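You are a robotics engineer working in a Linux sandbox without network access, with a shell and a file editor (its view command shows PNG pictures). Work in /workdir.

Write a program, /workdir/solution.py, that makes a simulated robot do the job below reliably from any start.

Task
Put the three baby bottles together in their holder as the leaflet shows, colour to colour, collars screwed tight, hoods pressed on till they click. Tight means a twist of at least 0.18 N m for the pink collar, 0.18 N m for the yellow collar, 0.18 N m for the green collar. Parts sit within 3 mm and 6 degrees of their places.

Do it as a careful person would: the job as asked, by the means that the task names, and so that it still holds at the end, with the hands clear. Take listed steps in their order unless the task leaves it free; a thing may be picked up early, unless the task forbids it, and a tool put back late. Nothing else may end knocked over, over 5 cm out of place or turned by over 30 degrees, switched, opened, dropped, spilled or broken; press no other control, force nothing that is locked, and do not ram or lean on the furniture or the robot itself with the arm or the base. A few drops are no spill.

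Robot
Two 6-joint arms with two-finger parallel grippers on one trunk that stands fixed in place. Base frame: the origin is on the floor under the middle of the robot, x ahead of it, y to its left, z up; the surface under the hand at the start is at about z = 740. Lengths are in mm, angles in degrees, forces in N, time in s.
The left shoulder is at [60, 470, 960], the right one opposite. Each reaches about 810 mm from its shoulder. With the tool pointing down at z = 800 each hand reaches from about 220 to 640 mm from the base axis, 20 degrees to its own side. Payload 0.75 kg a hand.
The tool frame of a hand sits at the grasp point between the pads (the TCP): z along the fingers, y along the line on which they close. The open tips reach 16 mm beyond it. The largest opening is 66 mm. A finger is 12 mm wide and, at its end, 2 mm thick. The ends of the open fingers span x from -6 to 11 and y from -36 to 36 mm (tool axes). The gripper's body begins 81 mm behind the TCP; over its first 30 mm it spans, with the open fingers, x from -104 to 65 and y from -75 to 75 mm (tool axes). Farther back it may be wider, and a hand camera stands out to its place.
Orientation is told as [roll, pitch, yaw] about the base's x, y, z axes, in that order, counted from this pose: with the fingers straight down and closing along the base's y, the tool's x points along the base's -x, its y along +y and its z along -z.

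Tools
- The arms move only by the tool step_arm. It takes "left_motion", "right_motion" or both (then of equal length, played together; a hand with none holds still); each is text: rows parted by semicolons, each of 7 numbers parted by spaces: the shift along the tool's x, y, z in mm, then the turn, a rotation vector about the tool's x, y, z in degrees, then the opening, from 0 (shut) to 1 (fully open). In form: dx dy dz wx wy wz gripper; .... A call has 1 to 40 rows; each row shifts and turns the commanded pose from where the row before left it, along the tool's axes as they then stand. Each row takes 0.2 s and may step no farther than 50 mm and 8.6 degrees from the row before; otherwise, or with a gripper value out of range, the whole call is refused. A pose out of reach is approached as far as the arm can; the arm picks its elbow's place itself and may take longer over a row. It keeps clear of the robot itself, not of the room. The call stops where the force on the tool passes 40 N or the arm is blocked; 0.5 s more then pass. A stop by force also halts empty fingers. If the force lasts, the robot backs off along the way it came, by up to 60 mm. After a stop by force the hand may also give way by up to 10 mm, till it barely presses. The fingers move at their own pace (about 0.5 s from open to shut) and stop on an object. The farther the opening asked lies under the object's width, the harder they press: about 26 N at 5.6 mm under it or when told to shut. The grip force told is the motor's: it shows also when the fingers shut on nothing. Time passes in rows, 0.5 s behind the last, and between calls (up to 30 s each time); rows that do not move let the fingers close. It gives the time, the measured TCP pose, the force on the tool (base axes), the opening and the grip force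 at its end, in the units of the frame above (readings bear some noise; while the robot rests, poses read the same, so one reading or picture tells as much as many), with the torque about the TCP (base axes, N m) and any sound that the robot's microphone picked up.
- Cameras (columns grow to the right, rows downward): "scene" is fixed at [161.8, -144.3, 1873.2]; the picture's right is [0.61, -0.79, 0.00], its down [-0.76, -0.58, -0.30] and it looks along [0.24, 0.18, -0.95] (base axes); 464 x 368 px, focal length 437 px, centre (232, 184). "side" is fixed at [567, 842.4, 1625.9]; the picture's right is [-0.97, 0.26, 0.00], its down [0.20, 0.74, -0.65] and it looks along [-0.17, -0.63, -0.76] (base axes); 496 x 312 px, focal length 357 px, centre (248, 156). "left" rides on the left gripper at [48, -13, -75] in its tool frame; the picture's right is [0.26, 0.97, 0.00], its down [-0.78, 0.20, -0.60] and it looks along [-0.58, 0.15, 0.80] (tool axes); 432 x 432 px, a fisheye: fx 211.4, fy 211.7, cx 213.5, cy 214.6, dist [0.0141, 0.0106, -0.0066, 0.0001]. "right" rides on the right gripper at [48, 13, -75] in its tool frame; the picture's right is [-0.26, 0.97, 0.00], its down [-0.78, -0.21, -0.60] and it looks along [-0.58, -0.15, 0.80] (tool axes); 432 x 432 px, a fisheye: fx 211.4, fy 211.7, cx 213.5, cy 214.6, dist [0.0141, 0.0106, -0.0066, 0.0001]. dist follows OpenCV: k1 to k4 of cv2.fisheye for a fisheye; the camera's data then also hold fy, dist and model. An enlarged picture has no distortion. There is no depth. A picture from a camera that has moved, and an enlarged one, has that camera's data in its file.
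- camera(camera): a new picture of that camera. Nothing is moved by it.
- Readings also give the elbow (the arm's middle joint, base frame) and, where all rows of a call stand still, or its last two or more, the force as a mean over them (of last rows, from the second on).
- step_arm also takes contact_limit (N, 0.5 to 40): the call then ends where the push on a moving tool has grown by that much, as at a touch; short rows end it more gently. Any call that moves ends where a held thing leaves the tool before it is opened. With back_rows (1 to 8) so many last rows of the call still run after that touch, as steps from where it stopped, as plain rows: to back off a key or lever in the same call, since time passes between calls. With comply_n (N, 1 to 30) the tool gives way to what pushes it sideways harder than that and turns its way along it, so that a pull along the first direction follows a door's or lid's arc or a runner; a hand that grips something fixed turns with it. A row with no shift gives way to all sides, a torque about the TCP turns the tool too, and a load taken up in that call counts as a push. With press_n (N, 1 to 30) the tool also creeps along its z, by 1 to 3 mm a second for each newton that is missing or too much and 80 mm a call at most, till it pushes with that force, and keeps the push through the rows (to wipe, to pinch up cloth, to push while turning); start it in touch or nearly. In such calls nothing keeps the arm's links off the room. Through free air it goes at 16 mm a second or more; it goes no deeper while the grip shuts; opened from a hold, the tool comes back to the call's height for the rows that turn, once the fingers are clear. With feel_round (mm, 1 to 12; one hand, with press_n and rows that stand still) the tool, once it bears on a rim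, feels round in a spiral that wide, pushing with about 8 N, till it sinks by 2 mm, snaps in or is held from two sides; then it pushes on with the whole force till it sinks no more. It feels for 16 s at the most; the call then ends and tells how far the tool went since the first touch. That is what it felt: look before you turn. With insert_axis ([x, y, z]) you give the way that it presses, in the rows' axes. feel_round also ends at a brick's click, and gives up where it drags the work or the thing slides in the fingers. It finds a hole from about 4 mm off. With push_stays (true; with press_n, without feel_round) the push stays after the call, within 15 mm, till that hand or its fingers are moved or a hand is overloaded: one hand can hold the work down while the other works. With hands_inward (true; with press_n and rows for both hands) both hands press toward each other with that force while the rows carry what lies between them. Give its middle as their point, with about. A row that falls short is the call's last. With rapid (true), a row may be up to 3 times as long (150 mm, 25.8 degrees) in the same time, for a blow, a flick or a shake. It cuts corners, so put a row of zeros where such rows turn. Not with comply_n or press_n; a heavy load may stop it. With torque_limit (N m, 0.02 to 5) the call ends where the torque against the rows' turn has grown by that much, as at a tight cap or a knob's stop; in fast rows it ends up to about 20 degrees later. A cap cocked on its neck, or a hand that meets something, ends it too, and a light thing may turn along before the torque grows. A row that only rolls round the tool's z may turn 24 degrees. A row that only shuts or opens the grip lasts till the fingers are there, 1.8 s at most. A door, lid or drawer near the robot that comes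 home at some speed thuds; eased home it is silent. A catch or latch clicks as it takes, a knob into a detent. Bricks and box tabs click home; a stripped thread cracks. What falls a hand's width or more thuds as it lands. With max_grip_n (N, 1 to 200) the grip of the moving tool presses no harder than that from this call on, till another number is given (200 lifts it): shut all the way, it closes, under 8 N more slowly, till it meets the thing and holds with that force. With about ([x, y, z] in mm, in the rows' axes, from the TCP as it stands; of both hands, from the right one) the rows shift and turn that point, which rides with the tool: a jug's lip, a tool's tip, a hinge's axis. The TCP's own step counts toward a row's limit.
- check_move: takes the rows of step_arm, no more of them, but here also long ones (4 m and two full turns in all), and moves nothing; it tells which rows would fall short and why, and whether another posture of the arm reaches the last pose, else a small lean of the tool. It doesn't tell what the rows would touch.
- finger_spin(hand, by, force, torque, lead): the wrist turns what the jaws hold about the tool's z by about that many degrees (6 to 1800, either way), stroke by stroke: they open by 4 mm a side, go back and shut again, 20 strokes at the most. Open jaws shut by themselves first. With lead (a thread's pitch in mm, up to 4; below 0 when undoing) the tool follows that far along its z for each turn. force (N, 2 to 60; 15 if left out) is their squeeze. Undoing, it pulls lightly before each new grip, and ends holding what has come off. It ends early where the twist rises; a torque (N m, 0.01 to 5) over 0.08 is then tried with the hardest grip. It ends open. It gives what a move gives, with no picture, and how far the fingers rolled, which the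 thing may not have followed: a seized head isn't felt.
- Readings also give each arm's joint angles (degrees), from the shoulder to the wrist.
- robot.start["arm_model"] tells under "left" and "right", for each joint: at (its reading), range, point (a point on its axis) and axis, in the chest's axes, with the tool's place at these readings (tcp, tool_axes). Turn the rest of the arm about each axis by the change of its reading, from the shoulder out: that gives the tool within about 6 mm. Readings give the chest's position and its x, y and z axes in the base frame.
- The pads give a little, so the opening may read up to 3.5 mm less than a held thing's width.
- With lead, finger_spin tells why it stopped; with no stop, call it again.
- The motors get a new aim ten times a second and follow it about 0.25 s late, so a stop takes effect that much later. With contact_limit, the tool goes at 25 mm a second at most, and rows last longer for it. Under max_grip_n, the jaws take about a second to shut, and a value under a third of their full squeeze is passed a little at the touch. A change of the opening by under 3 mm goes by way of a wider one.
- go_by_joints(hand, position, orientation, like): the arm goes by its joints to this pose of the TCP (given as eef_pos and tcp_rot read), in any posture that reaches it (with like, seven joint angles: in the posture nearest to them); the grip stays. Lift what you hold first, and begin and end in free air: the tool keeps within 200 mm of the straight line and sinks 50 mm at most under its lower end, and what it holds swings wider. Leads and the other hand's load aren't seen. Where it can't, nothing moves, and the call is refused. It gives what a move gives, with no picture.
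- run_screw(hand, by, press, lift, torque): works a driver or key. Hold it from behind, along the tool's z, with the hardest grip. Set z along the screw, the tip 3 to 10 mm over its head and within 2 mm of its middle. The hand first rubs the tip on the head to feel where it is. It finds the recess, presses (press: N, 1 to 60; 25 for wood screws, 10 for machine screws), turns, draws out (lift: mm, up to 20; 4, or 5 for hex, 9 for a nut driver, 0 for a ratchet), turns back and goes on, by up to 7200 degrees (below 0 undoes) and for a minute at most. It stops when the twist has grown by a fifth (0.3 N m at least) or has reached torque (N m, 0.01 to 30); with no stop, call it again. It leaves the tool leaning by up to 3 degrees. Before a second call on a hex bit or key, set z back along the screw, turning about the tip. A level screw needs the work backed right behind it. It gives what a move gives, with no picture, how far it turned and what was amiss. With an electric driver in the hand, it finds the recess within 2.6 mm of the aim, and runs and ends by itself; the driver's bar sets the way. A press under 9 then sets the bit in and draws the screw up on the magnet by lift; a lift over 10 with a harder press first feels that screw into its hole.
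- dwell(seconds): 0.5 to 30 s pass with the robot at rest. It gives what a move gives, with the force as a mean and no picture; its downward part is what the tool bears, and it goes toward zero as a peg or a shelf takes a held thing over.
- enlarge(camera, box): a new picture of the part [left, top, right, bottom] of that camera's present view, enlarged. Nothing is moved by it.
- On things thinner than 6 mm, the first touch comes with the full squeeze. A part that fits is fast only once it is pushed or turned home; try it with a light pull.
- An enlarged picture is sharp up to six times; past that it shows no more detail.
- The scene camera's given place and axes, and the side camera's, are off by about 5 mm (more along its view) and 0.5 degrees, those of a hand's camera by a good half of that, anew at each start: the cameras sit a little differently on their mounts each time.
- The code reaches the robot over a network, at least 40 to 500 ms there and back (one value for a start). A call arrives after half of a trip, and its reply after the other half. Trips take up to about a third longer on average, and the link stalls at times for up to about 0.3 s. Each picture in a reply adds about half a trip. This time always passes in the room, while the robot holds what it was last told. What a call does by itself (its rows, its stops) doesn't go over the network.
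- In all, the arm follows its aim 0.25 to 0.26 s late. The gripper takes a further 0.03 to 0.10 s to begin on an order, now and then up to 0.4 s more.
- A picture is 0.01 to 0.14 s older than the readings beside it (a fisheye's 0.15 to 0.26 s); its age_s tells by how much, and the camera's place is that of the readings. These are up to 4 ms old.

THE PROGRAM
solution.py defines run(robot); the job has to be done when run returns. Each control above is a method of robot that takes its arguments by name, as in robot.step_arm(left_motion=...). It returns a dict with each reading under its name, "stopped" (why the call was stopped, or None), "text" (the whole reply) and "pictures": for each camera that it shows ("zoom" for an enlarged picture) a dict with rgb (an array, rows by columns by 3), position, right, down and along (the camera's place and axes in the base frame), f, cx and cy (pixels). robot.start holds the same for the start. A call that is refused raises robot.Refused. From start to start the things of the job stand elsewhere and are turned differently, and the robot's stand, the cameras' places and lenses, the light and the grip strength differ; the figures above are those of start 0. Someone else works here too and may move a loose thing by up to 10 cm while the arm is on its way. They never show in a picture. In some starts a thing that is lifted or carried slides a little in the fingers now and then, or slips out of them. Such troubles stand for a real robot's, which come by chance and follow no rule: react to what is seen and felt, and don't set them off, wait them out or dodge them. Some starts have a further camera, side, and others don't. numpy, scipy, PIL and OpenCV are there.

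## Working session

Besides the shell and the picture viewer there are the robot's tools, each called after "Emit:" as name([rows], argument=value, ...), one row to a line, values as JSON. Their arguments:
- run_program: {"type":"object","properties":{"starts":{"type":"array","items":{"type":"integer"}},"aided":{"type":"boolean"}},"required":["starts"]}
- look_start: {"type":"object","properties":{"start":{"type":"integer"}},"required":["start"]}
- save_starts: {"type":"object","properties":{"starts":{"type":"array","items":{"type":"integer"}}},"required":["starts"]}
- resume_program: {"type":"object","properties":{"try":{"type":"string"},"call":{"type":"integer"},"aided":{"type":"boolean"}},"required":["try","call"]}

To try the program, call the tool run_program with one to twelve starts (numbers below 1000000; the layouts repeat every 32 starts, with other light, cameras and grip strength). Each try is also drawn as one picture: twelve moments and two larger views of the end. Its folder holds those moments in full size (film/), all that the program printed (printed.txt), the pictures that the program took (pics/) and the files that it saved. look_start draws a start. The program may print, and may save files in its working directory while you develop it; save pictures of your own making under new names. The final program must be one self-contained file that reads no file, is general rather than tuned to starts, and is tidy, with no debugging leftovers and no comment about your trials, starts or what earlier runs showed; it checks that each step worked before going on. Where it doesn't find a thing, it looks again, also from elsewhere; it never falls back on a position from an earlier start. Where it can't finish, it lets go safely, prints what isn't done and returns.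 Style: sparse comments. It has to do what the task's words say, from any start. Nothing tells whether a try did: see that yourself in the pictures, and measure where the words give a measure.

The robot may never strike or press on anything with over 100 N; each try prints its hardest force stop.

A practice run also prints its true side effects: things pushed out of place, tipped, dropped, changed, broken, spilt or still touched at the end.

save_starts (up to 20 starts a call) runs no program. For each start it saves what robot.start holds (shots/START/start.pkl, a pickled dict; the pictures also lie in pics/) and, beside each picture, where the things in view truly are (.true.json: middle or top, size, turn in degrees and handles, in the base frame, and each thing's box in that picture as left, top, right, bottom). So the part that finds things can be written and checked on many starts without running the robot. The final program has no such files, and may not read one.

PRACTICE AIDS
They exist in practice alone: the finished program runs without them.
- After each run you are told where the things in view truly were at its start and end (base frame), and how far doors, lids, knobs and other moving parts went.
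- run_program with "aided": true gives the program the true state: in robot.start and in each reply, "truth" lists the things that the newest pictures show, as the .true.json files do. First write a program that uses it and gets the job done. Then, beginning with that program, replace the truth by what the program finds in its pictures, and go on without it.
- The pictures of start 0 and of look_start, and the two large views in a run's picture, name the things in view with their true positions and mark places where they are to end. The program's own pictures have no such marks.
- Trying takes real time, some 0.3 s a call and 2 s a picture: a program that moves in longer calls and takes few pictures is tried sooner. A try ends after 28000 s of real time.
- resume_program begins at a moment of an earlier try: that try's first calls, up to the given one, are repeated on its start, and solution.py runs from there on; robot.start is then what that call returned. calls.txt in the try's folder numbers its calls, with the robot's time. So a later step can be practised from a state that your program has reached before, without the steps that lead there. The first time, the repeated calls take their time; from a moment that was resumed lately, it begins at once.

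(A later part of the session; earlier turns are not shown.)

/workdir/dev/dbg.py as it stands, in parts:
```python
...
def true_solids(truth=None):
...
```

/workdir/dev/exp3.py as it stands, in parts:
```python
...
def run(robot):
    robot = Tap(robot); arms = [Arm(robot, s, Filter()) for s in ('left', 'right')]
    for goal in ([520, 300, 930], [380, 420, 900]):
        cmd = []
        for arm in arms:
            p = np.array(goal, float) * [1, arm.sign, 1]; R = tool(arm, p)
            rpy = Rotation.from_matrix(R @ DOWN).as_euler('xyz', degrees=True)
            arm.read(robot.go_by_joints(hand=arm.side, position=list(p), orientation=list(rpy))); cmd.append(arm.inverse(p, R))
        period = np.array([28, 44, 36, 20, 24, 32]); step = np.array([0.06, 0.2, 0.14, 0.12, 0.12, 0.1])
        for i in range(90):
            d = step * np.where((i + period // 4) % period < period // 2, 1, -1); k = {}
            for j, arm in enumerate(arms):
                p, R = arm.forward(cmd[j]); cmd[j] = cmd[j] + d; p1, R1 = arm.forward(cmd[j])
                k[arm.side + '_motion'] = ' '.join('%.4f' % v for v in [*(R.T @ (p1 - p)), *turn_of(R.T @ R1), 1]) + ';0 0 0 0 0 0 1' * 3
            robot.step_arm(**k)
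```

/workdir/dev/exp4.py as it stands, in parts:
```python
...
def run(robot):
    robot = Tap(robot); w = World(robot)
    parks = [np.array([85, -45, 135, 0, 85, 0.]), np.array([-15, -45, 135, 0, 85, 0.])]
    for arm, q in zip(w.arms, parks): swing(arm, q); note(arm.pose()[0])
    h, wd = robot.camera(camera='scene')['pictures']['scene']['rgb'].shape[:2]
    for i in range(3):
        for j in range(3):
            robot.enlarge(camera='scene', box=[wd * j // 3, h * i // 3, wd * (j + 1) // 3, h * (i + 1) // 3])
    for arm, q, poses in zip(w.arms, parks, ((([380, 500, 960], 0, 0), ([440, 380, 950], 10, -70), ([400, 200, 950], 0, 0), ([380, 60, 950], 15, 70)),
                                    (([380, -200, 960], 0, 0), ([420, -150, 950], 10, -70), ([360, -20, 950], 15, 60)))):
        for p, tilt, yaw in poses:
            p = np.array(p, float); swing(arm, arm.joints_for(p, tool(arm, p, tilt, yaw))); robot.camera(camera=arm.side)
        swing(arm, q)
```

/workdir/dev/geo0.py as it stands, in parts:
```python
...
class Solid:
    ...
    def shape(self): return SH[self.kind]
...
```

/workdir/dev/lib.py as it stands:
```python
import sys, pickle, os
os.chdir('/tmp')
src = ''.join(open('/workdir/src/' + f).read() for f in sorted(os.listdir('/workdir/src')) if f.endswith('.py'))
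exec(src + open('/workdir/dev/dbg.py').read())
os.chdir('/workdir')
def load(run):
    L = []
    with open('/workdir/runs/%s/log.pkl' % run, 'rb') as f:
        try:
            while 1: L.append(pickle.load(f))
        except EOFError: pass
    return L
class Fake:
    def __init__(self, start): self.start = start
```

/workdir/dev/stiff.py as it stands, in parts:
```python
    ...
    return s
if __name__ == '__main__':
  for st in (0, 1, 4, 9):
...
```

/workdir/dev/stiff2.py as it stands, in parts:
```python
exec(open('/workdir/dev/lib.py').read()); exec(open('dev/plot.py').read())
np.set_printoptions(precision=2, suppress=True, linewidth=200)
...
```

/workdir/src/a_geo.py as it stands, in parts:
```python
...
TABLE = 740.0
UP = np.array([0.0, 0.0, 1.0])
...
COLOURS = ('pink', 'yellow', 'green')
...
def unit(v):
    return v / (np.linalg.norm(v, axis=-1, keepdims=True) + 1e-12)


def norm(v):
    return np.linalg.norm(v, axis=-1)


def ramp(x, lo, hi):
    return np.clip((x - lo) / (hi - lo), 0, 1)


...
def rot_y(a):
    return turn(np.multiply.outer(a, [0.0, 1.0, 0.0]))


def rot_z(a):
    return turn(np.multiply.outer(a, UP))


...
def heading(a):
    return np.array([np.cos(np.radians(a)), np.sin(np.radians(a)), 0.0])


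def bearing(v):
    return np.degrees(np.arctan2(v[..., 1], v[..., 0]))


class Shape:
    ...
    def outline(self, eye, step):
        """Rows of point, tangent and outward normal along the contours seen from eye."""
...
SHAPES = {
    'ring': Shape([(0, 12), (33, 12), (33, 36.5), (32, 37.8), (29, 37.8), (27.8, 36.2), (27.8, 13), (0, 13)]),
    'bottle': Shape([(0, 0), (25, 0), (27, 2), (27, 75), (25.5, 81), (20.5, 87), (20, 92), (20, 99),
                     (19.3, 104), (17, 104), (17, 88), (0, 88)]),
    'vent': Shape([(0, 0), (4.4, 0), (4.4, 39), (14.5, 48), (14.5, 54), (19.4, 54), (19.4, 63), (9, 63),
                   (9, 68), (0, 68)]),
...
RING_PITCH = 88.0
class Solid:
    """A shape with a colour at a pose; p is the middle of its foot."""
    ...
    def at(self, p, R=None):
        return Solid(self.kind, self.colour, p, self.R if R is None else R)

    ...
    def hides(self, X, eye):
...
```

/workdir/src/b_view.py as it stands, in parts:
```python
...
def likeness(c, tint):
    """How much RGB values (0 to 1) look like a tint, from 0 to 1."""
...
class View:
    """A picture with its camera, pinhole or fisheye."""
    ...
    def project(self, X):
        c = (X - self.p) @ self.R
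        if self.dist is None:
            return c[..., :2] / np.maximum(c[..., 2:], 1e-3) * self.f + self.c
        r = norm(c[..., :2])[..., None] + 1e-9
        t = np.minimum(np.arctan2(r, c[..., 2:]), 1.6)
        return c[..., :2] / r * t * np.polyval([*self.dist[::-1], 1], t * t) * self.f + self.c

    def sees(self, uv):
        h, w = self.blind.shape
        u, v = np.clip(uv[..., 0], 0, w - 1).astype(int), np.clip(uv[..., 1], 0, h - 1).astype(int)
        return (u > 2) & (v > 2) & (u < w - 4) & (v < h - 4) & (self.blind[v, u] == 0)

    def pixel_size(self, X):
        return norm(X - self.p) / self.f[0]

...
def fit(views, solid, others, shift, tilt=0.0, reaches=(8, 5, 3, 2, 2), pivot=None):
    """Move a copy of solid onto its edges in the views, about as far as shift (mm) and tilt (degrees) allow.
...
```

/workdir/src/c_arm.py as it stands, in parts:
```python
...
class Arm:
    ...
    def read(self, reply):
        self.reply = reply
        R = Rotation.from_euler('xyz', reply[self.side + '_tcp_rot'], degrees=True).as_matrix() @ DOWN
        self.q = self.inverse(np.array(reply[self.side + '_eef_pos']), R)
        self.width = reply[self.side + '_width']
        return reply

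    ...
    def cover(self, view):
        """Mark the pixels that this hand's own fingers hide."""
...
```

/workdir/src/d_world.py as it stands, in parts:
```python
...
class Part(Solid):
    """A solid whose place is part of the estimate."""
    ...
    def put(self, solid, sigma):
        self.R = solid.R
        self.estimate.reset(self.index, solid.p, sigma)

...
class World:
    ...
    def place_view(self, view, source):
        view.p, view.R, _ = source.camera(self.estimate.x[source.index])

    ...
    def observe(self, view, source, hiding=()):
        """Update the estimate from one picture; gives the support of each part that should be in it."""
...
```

View /tmp/m.png

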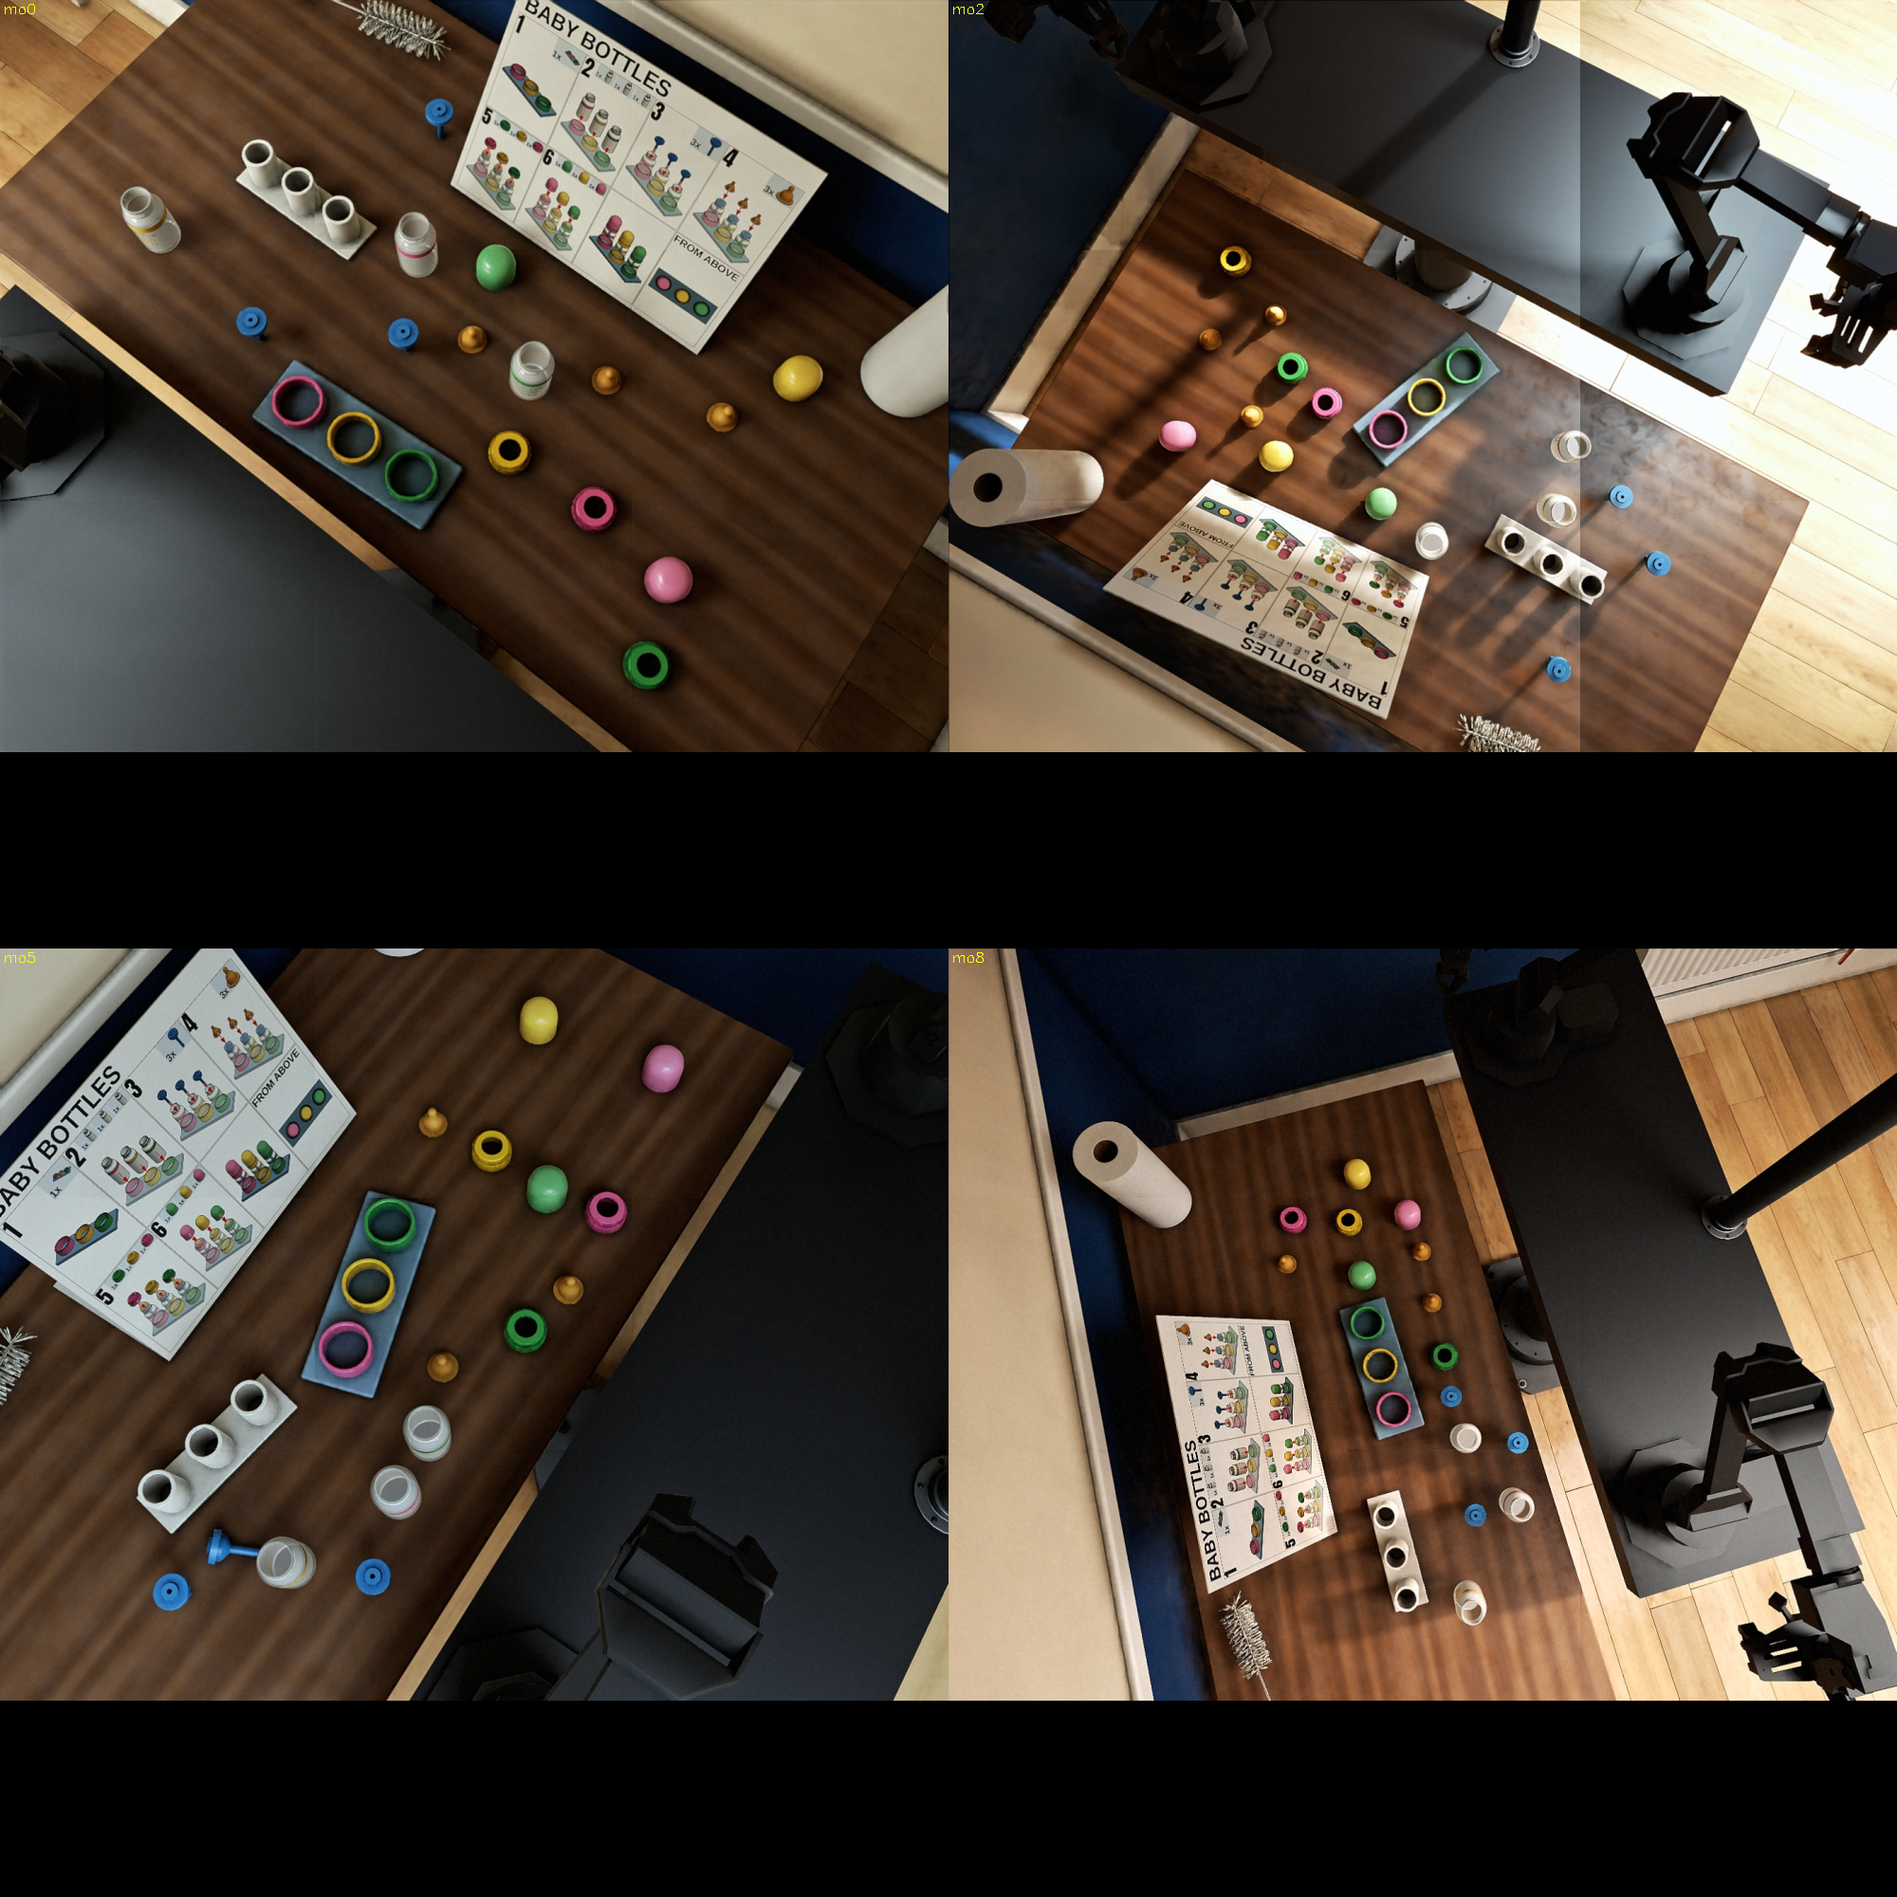

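```bash
cd /workdir; cat > dev/mont.py <<'E'
import sys,cv2,numpy as np,os
def mont(files,out='/tmp/m.png',cols=4,h=432):
    ims=[]
    im=cv2.imread(files[0]); H=int(np.ceil(h*im.shape[0]/im.shape[1]))
    for f in files:
        im=cv2.imread(f); s=min(h/im.shape[1],H/im.shape[0]); im=cv2.resize(im,None,fx=s,fy=s,interpolation=cv2.INTER_CUBIC if s>1 else cv2.INTER_AREA)[:H,:h]
        c=np.zeros((H,h,3),np.uint8); c[:im.shape[0],:im.shape[1]]=im
        cv2.putText(c,os.path.basename(f)[:-4],(3,14),0,0.5,(0,255,255),1); ims.append(c)
    cols=min(cols,len(ims))
    while len(ims)%cols: ims.append(np.zeros((H,h,3),np.uint8))
    cv2.imwrite(out,np.vstack([np.hstack(ims[i:i+cols]) for i in range(0,len(ims),cols)]))
if __name__=='__main__':
    mont(sys.argv[3:],cols=int(sys.argv[1]),h=int(sys.argv[2]))
E
python3 dev/mont.py 3 620 /tmp/mo{1,3,4,6,7,9,10,11}.png; cp /tmp/m.png /tmp/m1.png; ls runs/020_start2/pics; python3 dev/mont.py 4 432 runs/020_start2/pics/*{left,right}.png
```

```text
000_left.json
000_left.png
000_right.json
000_right.png
000_scene.json
000_scene.png
000_side.json
000_side.png
004_scene.json
004_scene.png
005_zoom.json
005_zoom.png
006_zoom.json
006_zoom.png
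007_zoom.json
007_zoom.png
008_zoom.json
008_zoom.png
009_zoom.json
009_zoom.png
010_zoom.json
010_zoom.png
011_zoom.json
011_zoom.png
012_zoom.json
012_zoom.png
013_zoom.json
013_zoom.png
016_left.json
016_left.png
018_left.json
018_left.png
021_left.json
021_left.png
023_left.json
023_left.png
027_right.json
027_right.png
030_right.json
030_right.png
032_right.json
032_right.png
```

View /tmp/m1.png

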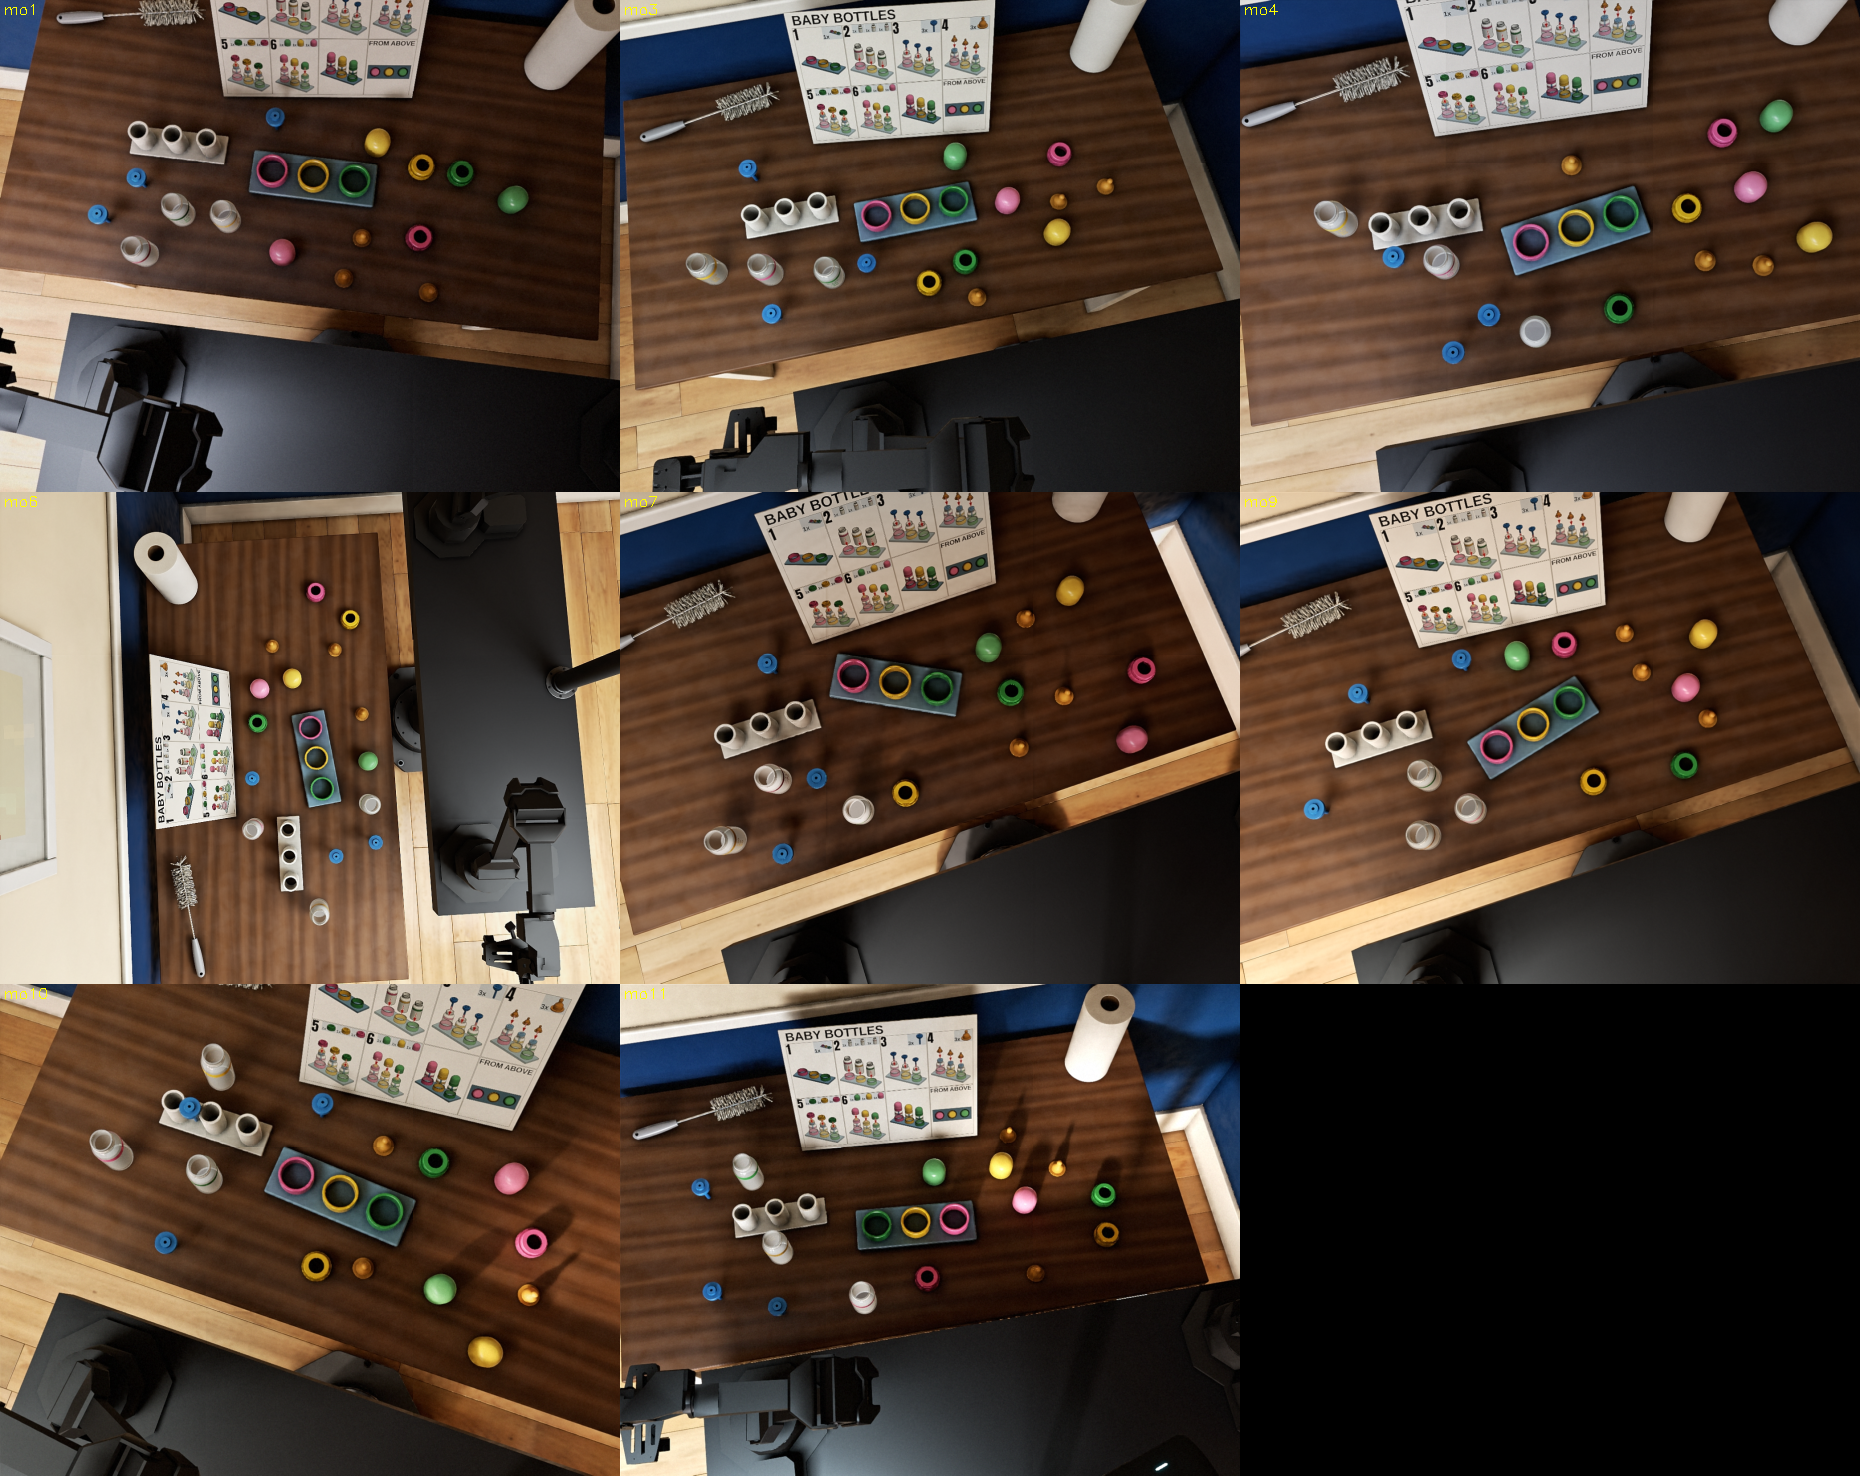

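View /tmp/m.png

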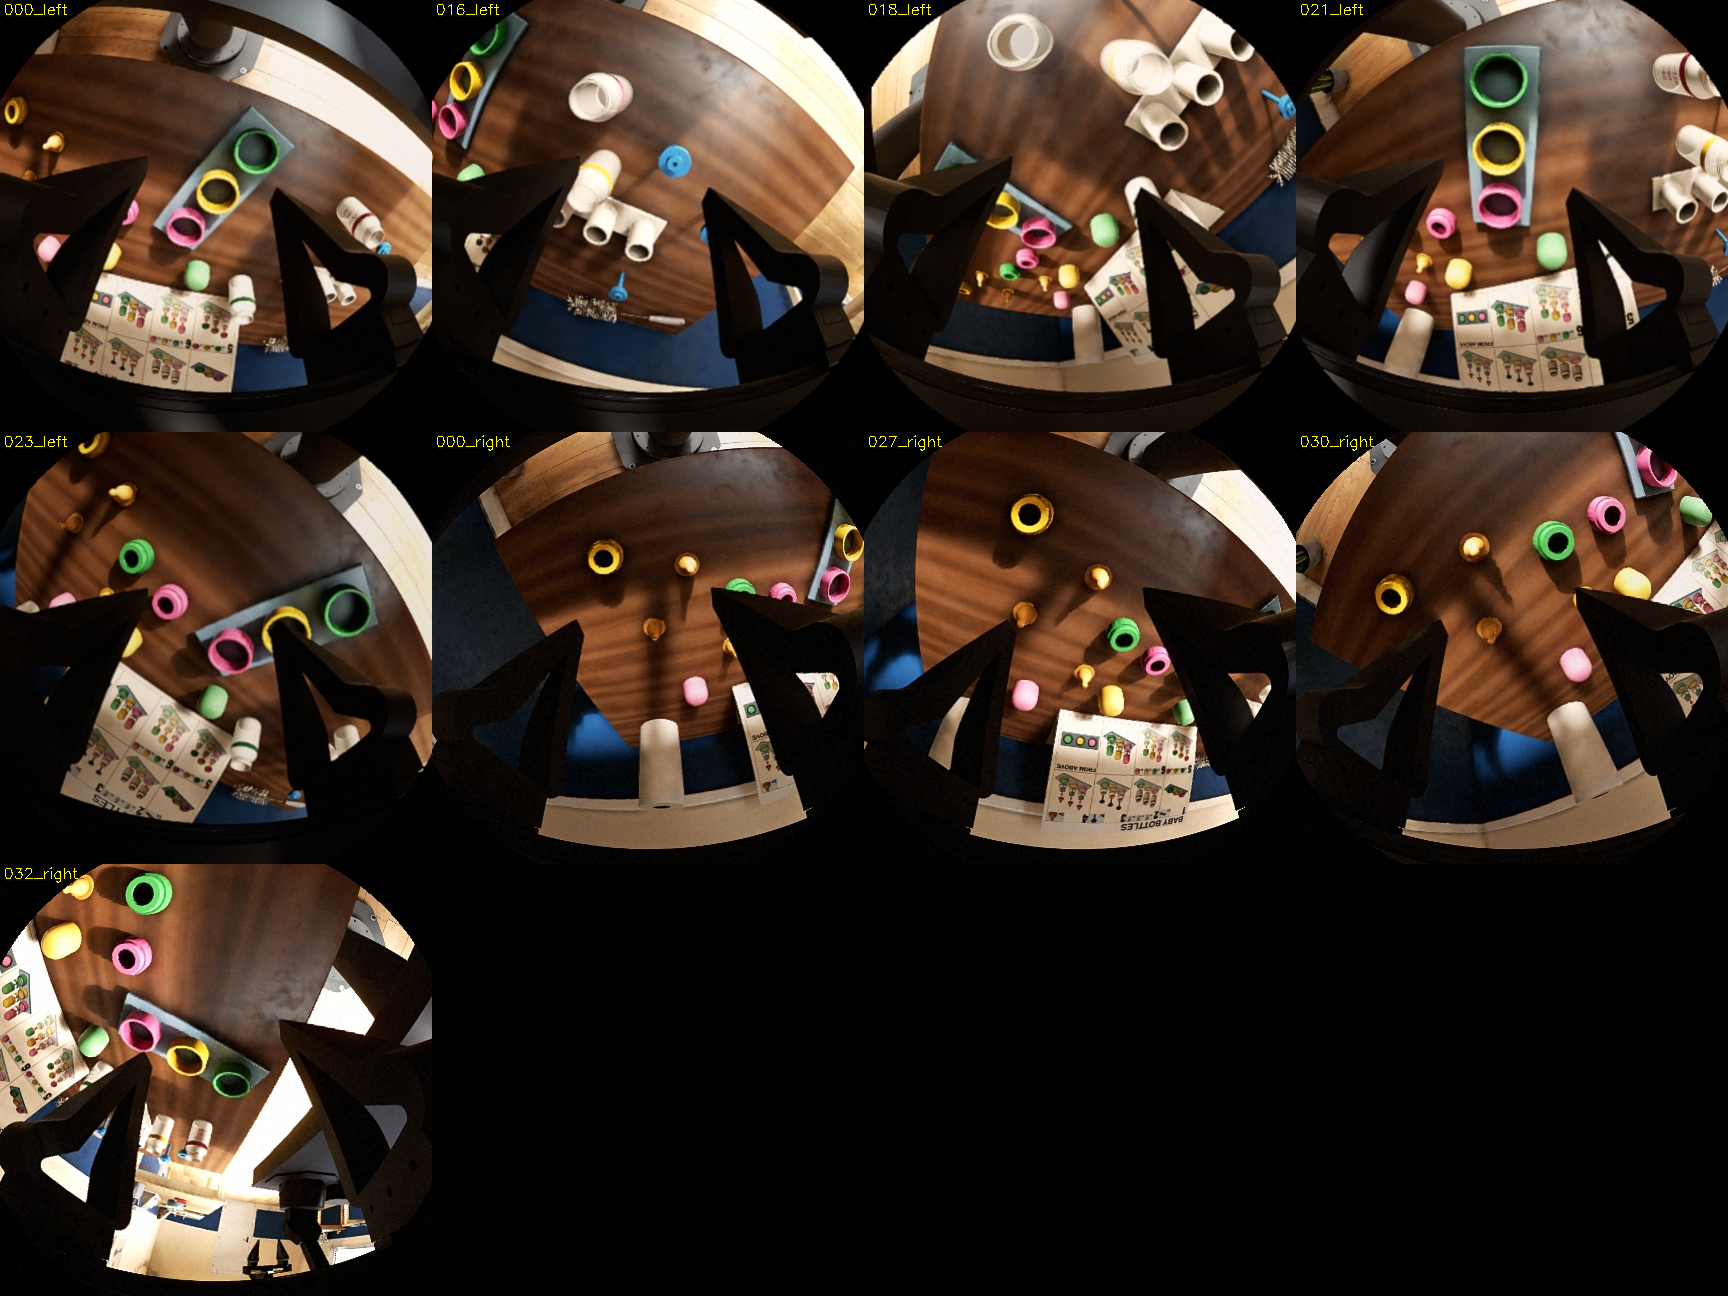

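```bash
cd /workdir; cat > /tmp/a.py <<'E'
exec(open('/workdir/dev/lib.py').read())
# unwrap the bottles of some hand views to find the band
ims=[]
for s in (0,2,5,8,11,1):
    L=load('020_start%d'%s); w=World(Fake(L[0][2]))
    for t in true_solids(L[0][2]['truth']):
        part=Part(w.estimate,t); part.put(t,[2,2,0.3]); w.parts.append(part)
    row=[]
    for n,k,r in L:
        if n=='step_arm':
            for a in w.arms: a.read(r)
        if n=='camera' and k['camera']=='left':
            a=w.arms[0]; v=View(r['pictures']['left']); w.place_view(v,a); a.cover(v); sup=w.observe(v,a)
            for b in w.parts:
                if b.kind=='bottle' and sup.get(b,(0,0))[0]>0.5 and len(row)<12:
                    f=bearing(v.p-b.p); aa=np.radians(f+np.linspace(-80,80,80)); z=np.linspace(104,0,209)
                    X=b.p+np.stack(np.broadcast_arrays(27*np.cos(aa),27*np.sin(aa),z[:,None]),-1)
                    uv=v.project(X).astype(np.float32)
                    im=(cv2.remap(v.rgb,uv[...,0].copy(),uv[...,1].copy(),1)[...,::-1]*255).astype(np.uint8).copy()
                    cv2.putText(im,b.colour[0],(2,12),0,0.5,(0,0,255)); im[::20,:4]=(255,0,0); row.append(im)
    while len(row)<12: row.append(np.zeros((209,80,3),np.uint8))
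    ims.append(np.hstack(row))
cv2.imwrite('/tmp/m.png',np.vstack(ims))
E
time python3 /tmp/a.py
```

```text
real	0m9.473s
user	0m14.230s
sys	0m0.219s
```

View /tmp/m.png

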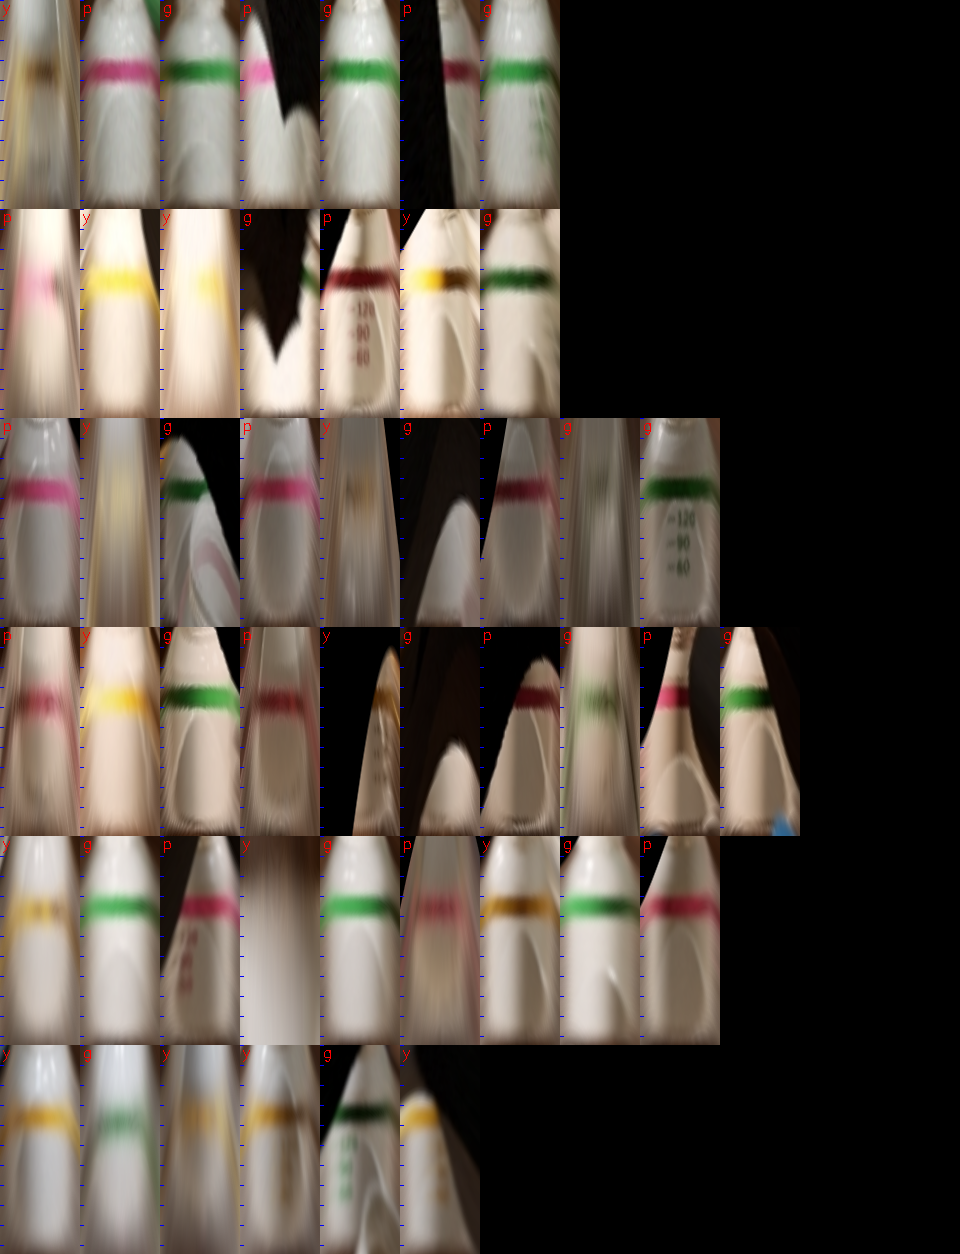

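```bash
cd /workdir; cat > src/b_w_find.py <<'E'


# ---------------------------------------------------------------- finding things

CELL = 2.5
AREA = np.stack(np.meshgrid(np.arange(190, 800, CELL), np.arange(-520, 880, CELL), [0.0], indexing='ij'), -1)[:, :, 0]
BAND_HUES = unit(np.array([[0.27, -0.22, -0.05], [0.18, 0.08, -0.26], [-0.15, 0.25, -0.10]]))


def sample(image, uv):
    uv = uv.astype(np.float32)
    return cv2.remap(image, uv[..., 0].copy(), uv[..., 1].copy(), cv2.INTER_LINEAR)


def from_above(view, image, z):
    uv = view.project(AREA + UP * z)
    return sample(image, uv) * view.sees(uv)


def disc(radius):
    size = 2 * int(radius / CELL) + 1
    kernel = cv2.getStructuringElement(cv2.MORPH_ELLIPSE, (size, size)).astype(np.float32)
    return kernel / kernel.sum()


def silhouette(view, solids, rim=0):
    mask, around = np.zeros_like(view.blind), np.array([heading(a) for a in range(0, 360, 20)])
    for solid in solids:
        circles = [view.project(solid.p + (around * r + UP * z) @ solid.R.T) for r, z in solid.shape.profile]
        for pair in zip(circles, circles[1:]):
            if view.sees(np.vstack(pair)).any():
                cv2.fillConvexPoly(mask, cv2.convexHull(np.round(np.vstack(pair).clip(-999, 9999)).astype(np.int32)), 1)
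    return cv2.dilate(mask, np.ones((2 * rim + 1,) * 2, np.uint8)) > 0


def resting_poses(kind, fallen):
    """The turn of a part, and the height of its middle, in each way it can rest on the table."""
    shape = SHAPES[kind]
    leans = {'vent': (75, 162), 'teat': (111,), 'hood': (90, 180), 'collar': (90, 180), 'bottle': (90,)}[kind] if fallen else (0,)
    poses = []
    for lean in leans:
        r, z = shape.profile.T
        height = np.max(r * np.sin(np.radians(lean)) + (shape.height / 2 - z) * np.cos(np.radians(lean)))
        poses += [(rot_z(a) @ rot_y(lean), height) for a in (range(0, 360, 20) if lean % 180 else (0,))]
    return poses


def slide(view, tinted, solid, reach=20.0):
    """Shift solid on the table to where its outline best parts the tint from the rest; gives that contrast."""
    X, uv, n = view.outline(solid, [])
    if len(X) < 12:
        return 0.0
    steps = np.arange(-reach, reach + 1, 2.5)
    shifts = np.array(list(itertools.product(steps, steps, [0.0])))
    moved = view.project(solid.middle + shifts)[:, None] - view.project(solid.middle) + uv
    depth = max(1.2, 2.5 / view.pixel_size(solid.middle))
    contrast = (sample(tinted, moved - depth * n) - sample(tinted, moved + depth * n)).mean(1)
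    solid.p = solid.p + shifts[contrast.argmax()]
    return contrast.max()


def candidates(view, kind, colour, known, fallen=False, level=TABLE):
    """Solids of this kind that the picture may show apart from the known ones, with their scores, best first."""
    shape = SHAPES[kind]
    model = Solid(kind, colour, np.zeros(3))
    tinted = likeness(view.rgb, model.tint) * ~silhouette(view, known, 1) * (view.blind == 0)
    poses = resting_poses(kind, fallen)
    plan = from_above(view, tinted, level + (poses[0][1] if fallen else 0.7 * shape.height))
    blobs = cv2.filter2D(plan, -1, disc(shape.radius)) - cv2.filter2D(plan, -1, disc(2 * shape.radius))
    peaks = np.argwhere((blobs > 0.06) & (blobs == ndimage.maximum_filter(blobs, int(2 * shape.radius / CELL))))
    found = []
    for i, j in sorted(peaks, key=lambda k: -blobs[tuple(k)])[:6 if fallen else 24]:
        guesses = [model.at(AREA[i, j] + UP * (level + z) - R[:, 2] * shape.height / 2, R) for R, z in poses]
        contrasts = [slide(view, tinted, guess, 30 if fallen else 20) for guess in guesses]
        for k in np.argsort(contrasts)[::-1][:3]:
            if contrasts[k] > 0.12:
                solid, support, _ = fit([view], guesses[k], known, [4, 4, 0.5], [1, 1, 10] if fallen else 0, (4, 3, 2, 2))
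                found.append((support * np.sqrt(max(slide(view, tinted, solid, 0), 0)), solid))
    return sorted(found, key=lambda item: -item[0])


def apart(a, b):
    return norm(a.middle - b.middle) > 0.85 * (a.shape.radius + b.shape.radius)


def find_holder(view, known):
    """The three rings, as a row."""
    rings = [candidates(view, 'ring', colour, known)[:3] for colour in COLOURS]
    best = 0.0, []
    for row in itertools.product(*rings):
        a, b, c = sorted((ring.p for _, ring in row), key=lambda p: norm(p - sum(ring.p for _, ring in row) / 3))
        if abs(norm(b - c) - 2 * RING_PITCH) < 12 and norm((b + c) / 2 - a) < 8:
            best = max(best, (sum(score for score, _ in row), [ring for _, ring in row]), key=lambda item: item[0])
    return best[1]


def find_parts(view, wanted, known, fallen=False, least=0.4):
    """Solids for as many of the wanted (kind, colour) pairs as the picture shows."""
    wanted, found = list(wanted), []
    offers = [offer for key in sorted(set(wanted), key=str) for offer in candidates(view, *key, known, fallen)]
    for score, solid in sorted(offers, key=lambda item: -item[0]):
        if score > least and (solid.kind, solid.colour) in wanted and all(apart(solid, other) for other in found + known):
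            wanted.remove((solid.kind, solid.colour))
            found.append(solid)
    return found


def band_votes(view, bottle, others):
    """How much the bottle's band looks like each colour, set against the white wall below it."""
    eye = (view.p - bottle.p) @ bottle.R
    around = np.array([heading(bearing(eye) + a) for a in range(-45, 46, 5)]) * bottle.shape.radius
    band, wall = (bottle.p + (around + UP * z) @ bottle.R.T for z in (68.5, 52))
    clear = view.sees(view.project(band)) & view.sees(view.project(wall))
    for other in others:
        if other is not bottle:
            clear &= ~other.hides(band, view.p) & ~other.hides(wall, view.p)
    band, wall = (sample(view.rgb, view.project(X)[None])[0] for X in (band, wall))
    hue = band / (band.sum(1, keepdims=True) + 0.05) - wall / (wall.sum(1, keepdims=True) + 0.05)
    hue = (hue - hue.mean(1, keepdims=True))[clear & (wall.sum(1) > 0.5)]
    return (ramp(norm(hue), 0.02, 0.15)[:, None] * ramp(unit(hue) @ BAND_HUES.T, 0.6, 0.95)).sum(0) / len(around)
E
cat >> dev/lib.py <<'E'
def stitch(whole,tiles,k=3):
    h,w=whole['rgb'].shape[:2]
    rgb=cv2.resize(whole['rgb'],None,fx=k,fy=k)
    for t in tiles:
        s=k*whole['f']/t['f']
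        M=np.array([[s,0,k*whole['cx']-0.5-s*(t['cx']-0.5)],[0,s,k*whole['cy']-0.5-s*(t['cy']-0.5)]])
        cv2.warpAffine(t['rgb'],M,(w*k,h*k),rgb,cv2.INTER_LINEAR,cv2.BORDER_TRANSPARENT)
    return dict(whole,rgb=rgb,f=k*whole['f'],cx=k*whole['cx'],cy=k*whole['cy'])
def first_mosaic(L):
    whole=[r['pictures']['scene'] for n,k,r in L if n=='camera' and k['camera']=='scene'][0]
    return View(stitch(whole,[r['pictures']['zoom'] for n,k,r in L if n=='enlarge'][:9]))
E
cat > dev/det1.py <<'E'
exec(open('/workdir/dev/lib.py').read())
import time
for run in sys.argv[1:]:
    L=load(run); v=first_mosaic(L); T=true_solids(L[0][2]['truth']); t0=time.process_time()
    rings=find_holder(v,[]); out=[run,len(rings),len(T)]
    for key in [('bottle',None),('vent',None),('teat',None)]+[(k,c) for k in ('collar','hood') for c in COLOURS]:
        C=candidates(v,*key,rings); good=[];bad=0
        TT=[t for t in T if t.kind==key[0] and (key[1] is None or t.colour==key[1])]
        for t in TT: good.append(max([sc for sc,s in C if norm(s.middle-t.middle)<30]+[0]))
        b=[(sc,min(T,key=lambda t:norm(s.middle-t.middle)),s) for sc,s in C if all(norm(s.middle-t.middle)>30 for t in TT)]
        out.append('%s%s %s/%s'%(key[0][0],(key[1] or ' ')[0],','.join('%d'%(g*100) for g in good), '%d%s'%(b[0][0]*100,b[0][1].kind[0] if norm(b[0][1].middle-b[0][2].middle)<30 else '') if b else ''))
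    print(*out,'%.1fs'%(time.process_time()-t0),sep=' | ')
E
OMP_NUM_THREADS=1 OPENBLAS_NUM_THREADS=1 python3 dev/det1.py 020_start{0..11}
```

```text
020_start0 | 3 | 18 | b  75,73,73/24 | v  72,62,62/ | t  52,49,54/20 | cp 46/21h | cy 65/15h | cg 58/31h | hp 84/78c | hy 68/68c | hg 99/92c | 2.8s
020_start1 | 3 | 18 | b  65,72,74/22 | v  66,69,64/11 | t  51,43,51/19 | cp 28/19h | cy 73/27h | cg 67/29h | hp 52/47c | hy 90/54c | hg 99/51c | 2.2s
020_start2 | 3 | 18 | b  0,0,54/51h | v  63,40,58/6 | t  25,45,28/15 | cp 28/12h | cy 78/16t | cg 54/50h | hp 37/65c | hy 24/49c | hg 95/72c | 2.7s
020_start3 | 3 | 18 | b  74,66,71/19 | v  64,68,66/4 | t  63,49,59/17 | cp 43/29h | cy 67/23h | cg 53/31h | hp 90/44c | hy 65/85c | hg 99/71c | 2.8s
020_start4 | 3 | 18 | b  69,72,57/23 | v  67,73,74/5 | t  55,55,53/11 | cp 45/26h | cy 66/24h | cg 59/26h | hp 96/50c | hy 83/71c | hg 100/100c | 2.7s
020_start5 | 3 | 18 | b  64,69,69/18 | v  76,21,64/10 | t  55,65,56/10 | cp 50/22h | cy 59/16h | cg 59/28h | hp 90/45c | hy 61/50c | hg 100/69c | 3.1s
020_start6 | 3 | 18 | b  68,70,58/47h | v  77,71,72/ | t  48,50,49/20 | cp 48/31h | cy 66/40h | cg 57/42h | hp 96/50c | hy 85/66c | hg 100/95c | 2.6s
020_start7 | 3 | 18 | b  72,70,61/21 | v  67,68,66/5 | t  47,66,45/20 | cp 17/17h | cy 80/25h | cg 58/31h | hp 59/28c | hy 94/92c | hg 98/66c | 2.9s
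020_start8 | 3 | 18 | b  66,73,60/30 | v  69,71,69/7 | t  58,47,49/21 | cp 47/28h | cy 69/31h | cg 58/46h | hp 88/43c | hy 82/49c | hg 96/94c | 2.4s
020_start9 | 3 | 18 | b  71,70,72/20 | v  65,67,70/3 | t  54,52,57/15 | cp 49/28h | cy 74/23h | cg 54/35h | hp 96/51c | hy 68/90c | hg 100/52c | 2.7s
020_start10 | 3 | 18 | b  51,72,73/27h | v  65,60,56/11 | t  52,50,47/17 | cp 40/29h | cy 69/24h | cg 59/34h | hp 99/56c | hy 83/84c | hg 100/53c | 2.6s
020_start11 | 3 | 18 | b  73,59,75/18 | v  60,64,67/7 | t  48,65,59/14 | cp 33/21h | cy 82/8t | cg 57/35h | hp 66/49c | hy 47/49c | hg 99/47c | 2.4s
```

```bash
cd /workdir; cat > /tmp/a.py <<'E'
exec(open('/workdir/dev/lib.py').read())
ims=[]
for s in (1,2,7,11):
    L=load('020_start%d'%s); v=first_mosaic(L)
    row=[from_above(v,v.rgb[...,2-c].copy(),760) for c in range(3)]; row=[np.dstack(row)]
    for t in ('pink','yellow','amber','white'):
        row.append(np.dstack([from_above(v,likeness(v.rgb,t),760)]*3))
    ims.append(np.vstack([r[::-1,::-1] for r in row]))
cv2.imwrite('/tmp/m.png',cv2.resize(np.hstack(ims)*255,None,fx=.8,fy=.8,interpolation=cv2.INTER_AREA))
E
time python3 /tmp/a.py
```

```text
[ WARN:0@1.162] global loadsave.cpp:1063 imwrite_ Unsupported depth image for selected encoder is fallbacked to CV_8U.

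real	0m1.570s
user	0m1.342s
sys	0m0.262s
```

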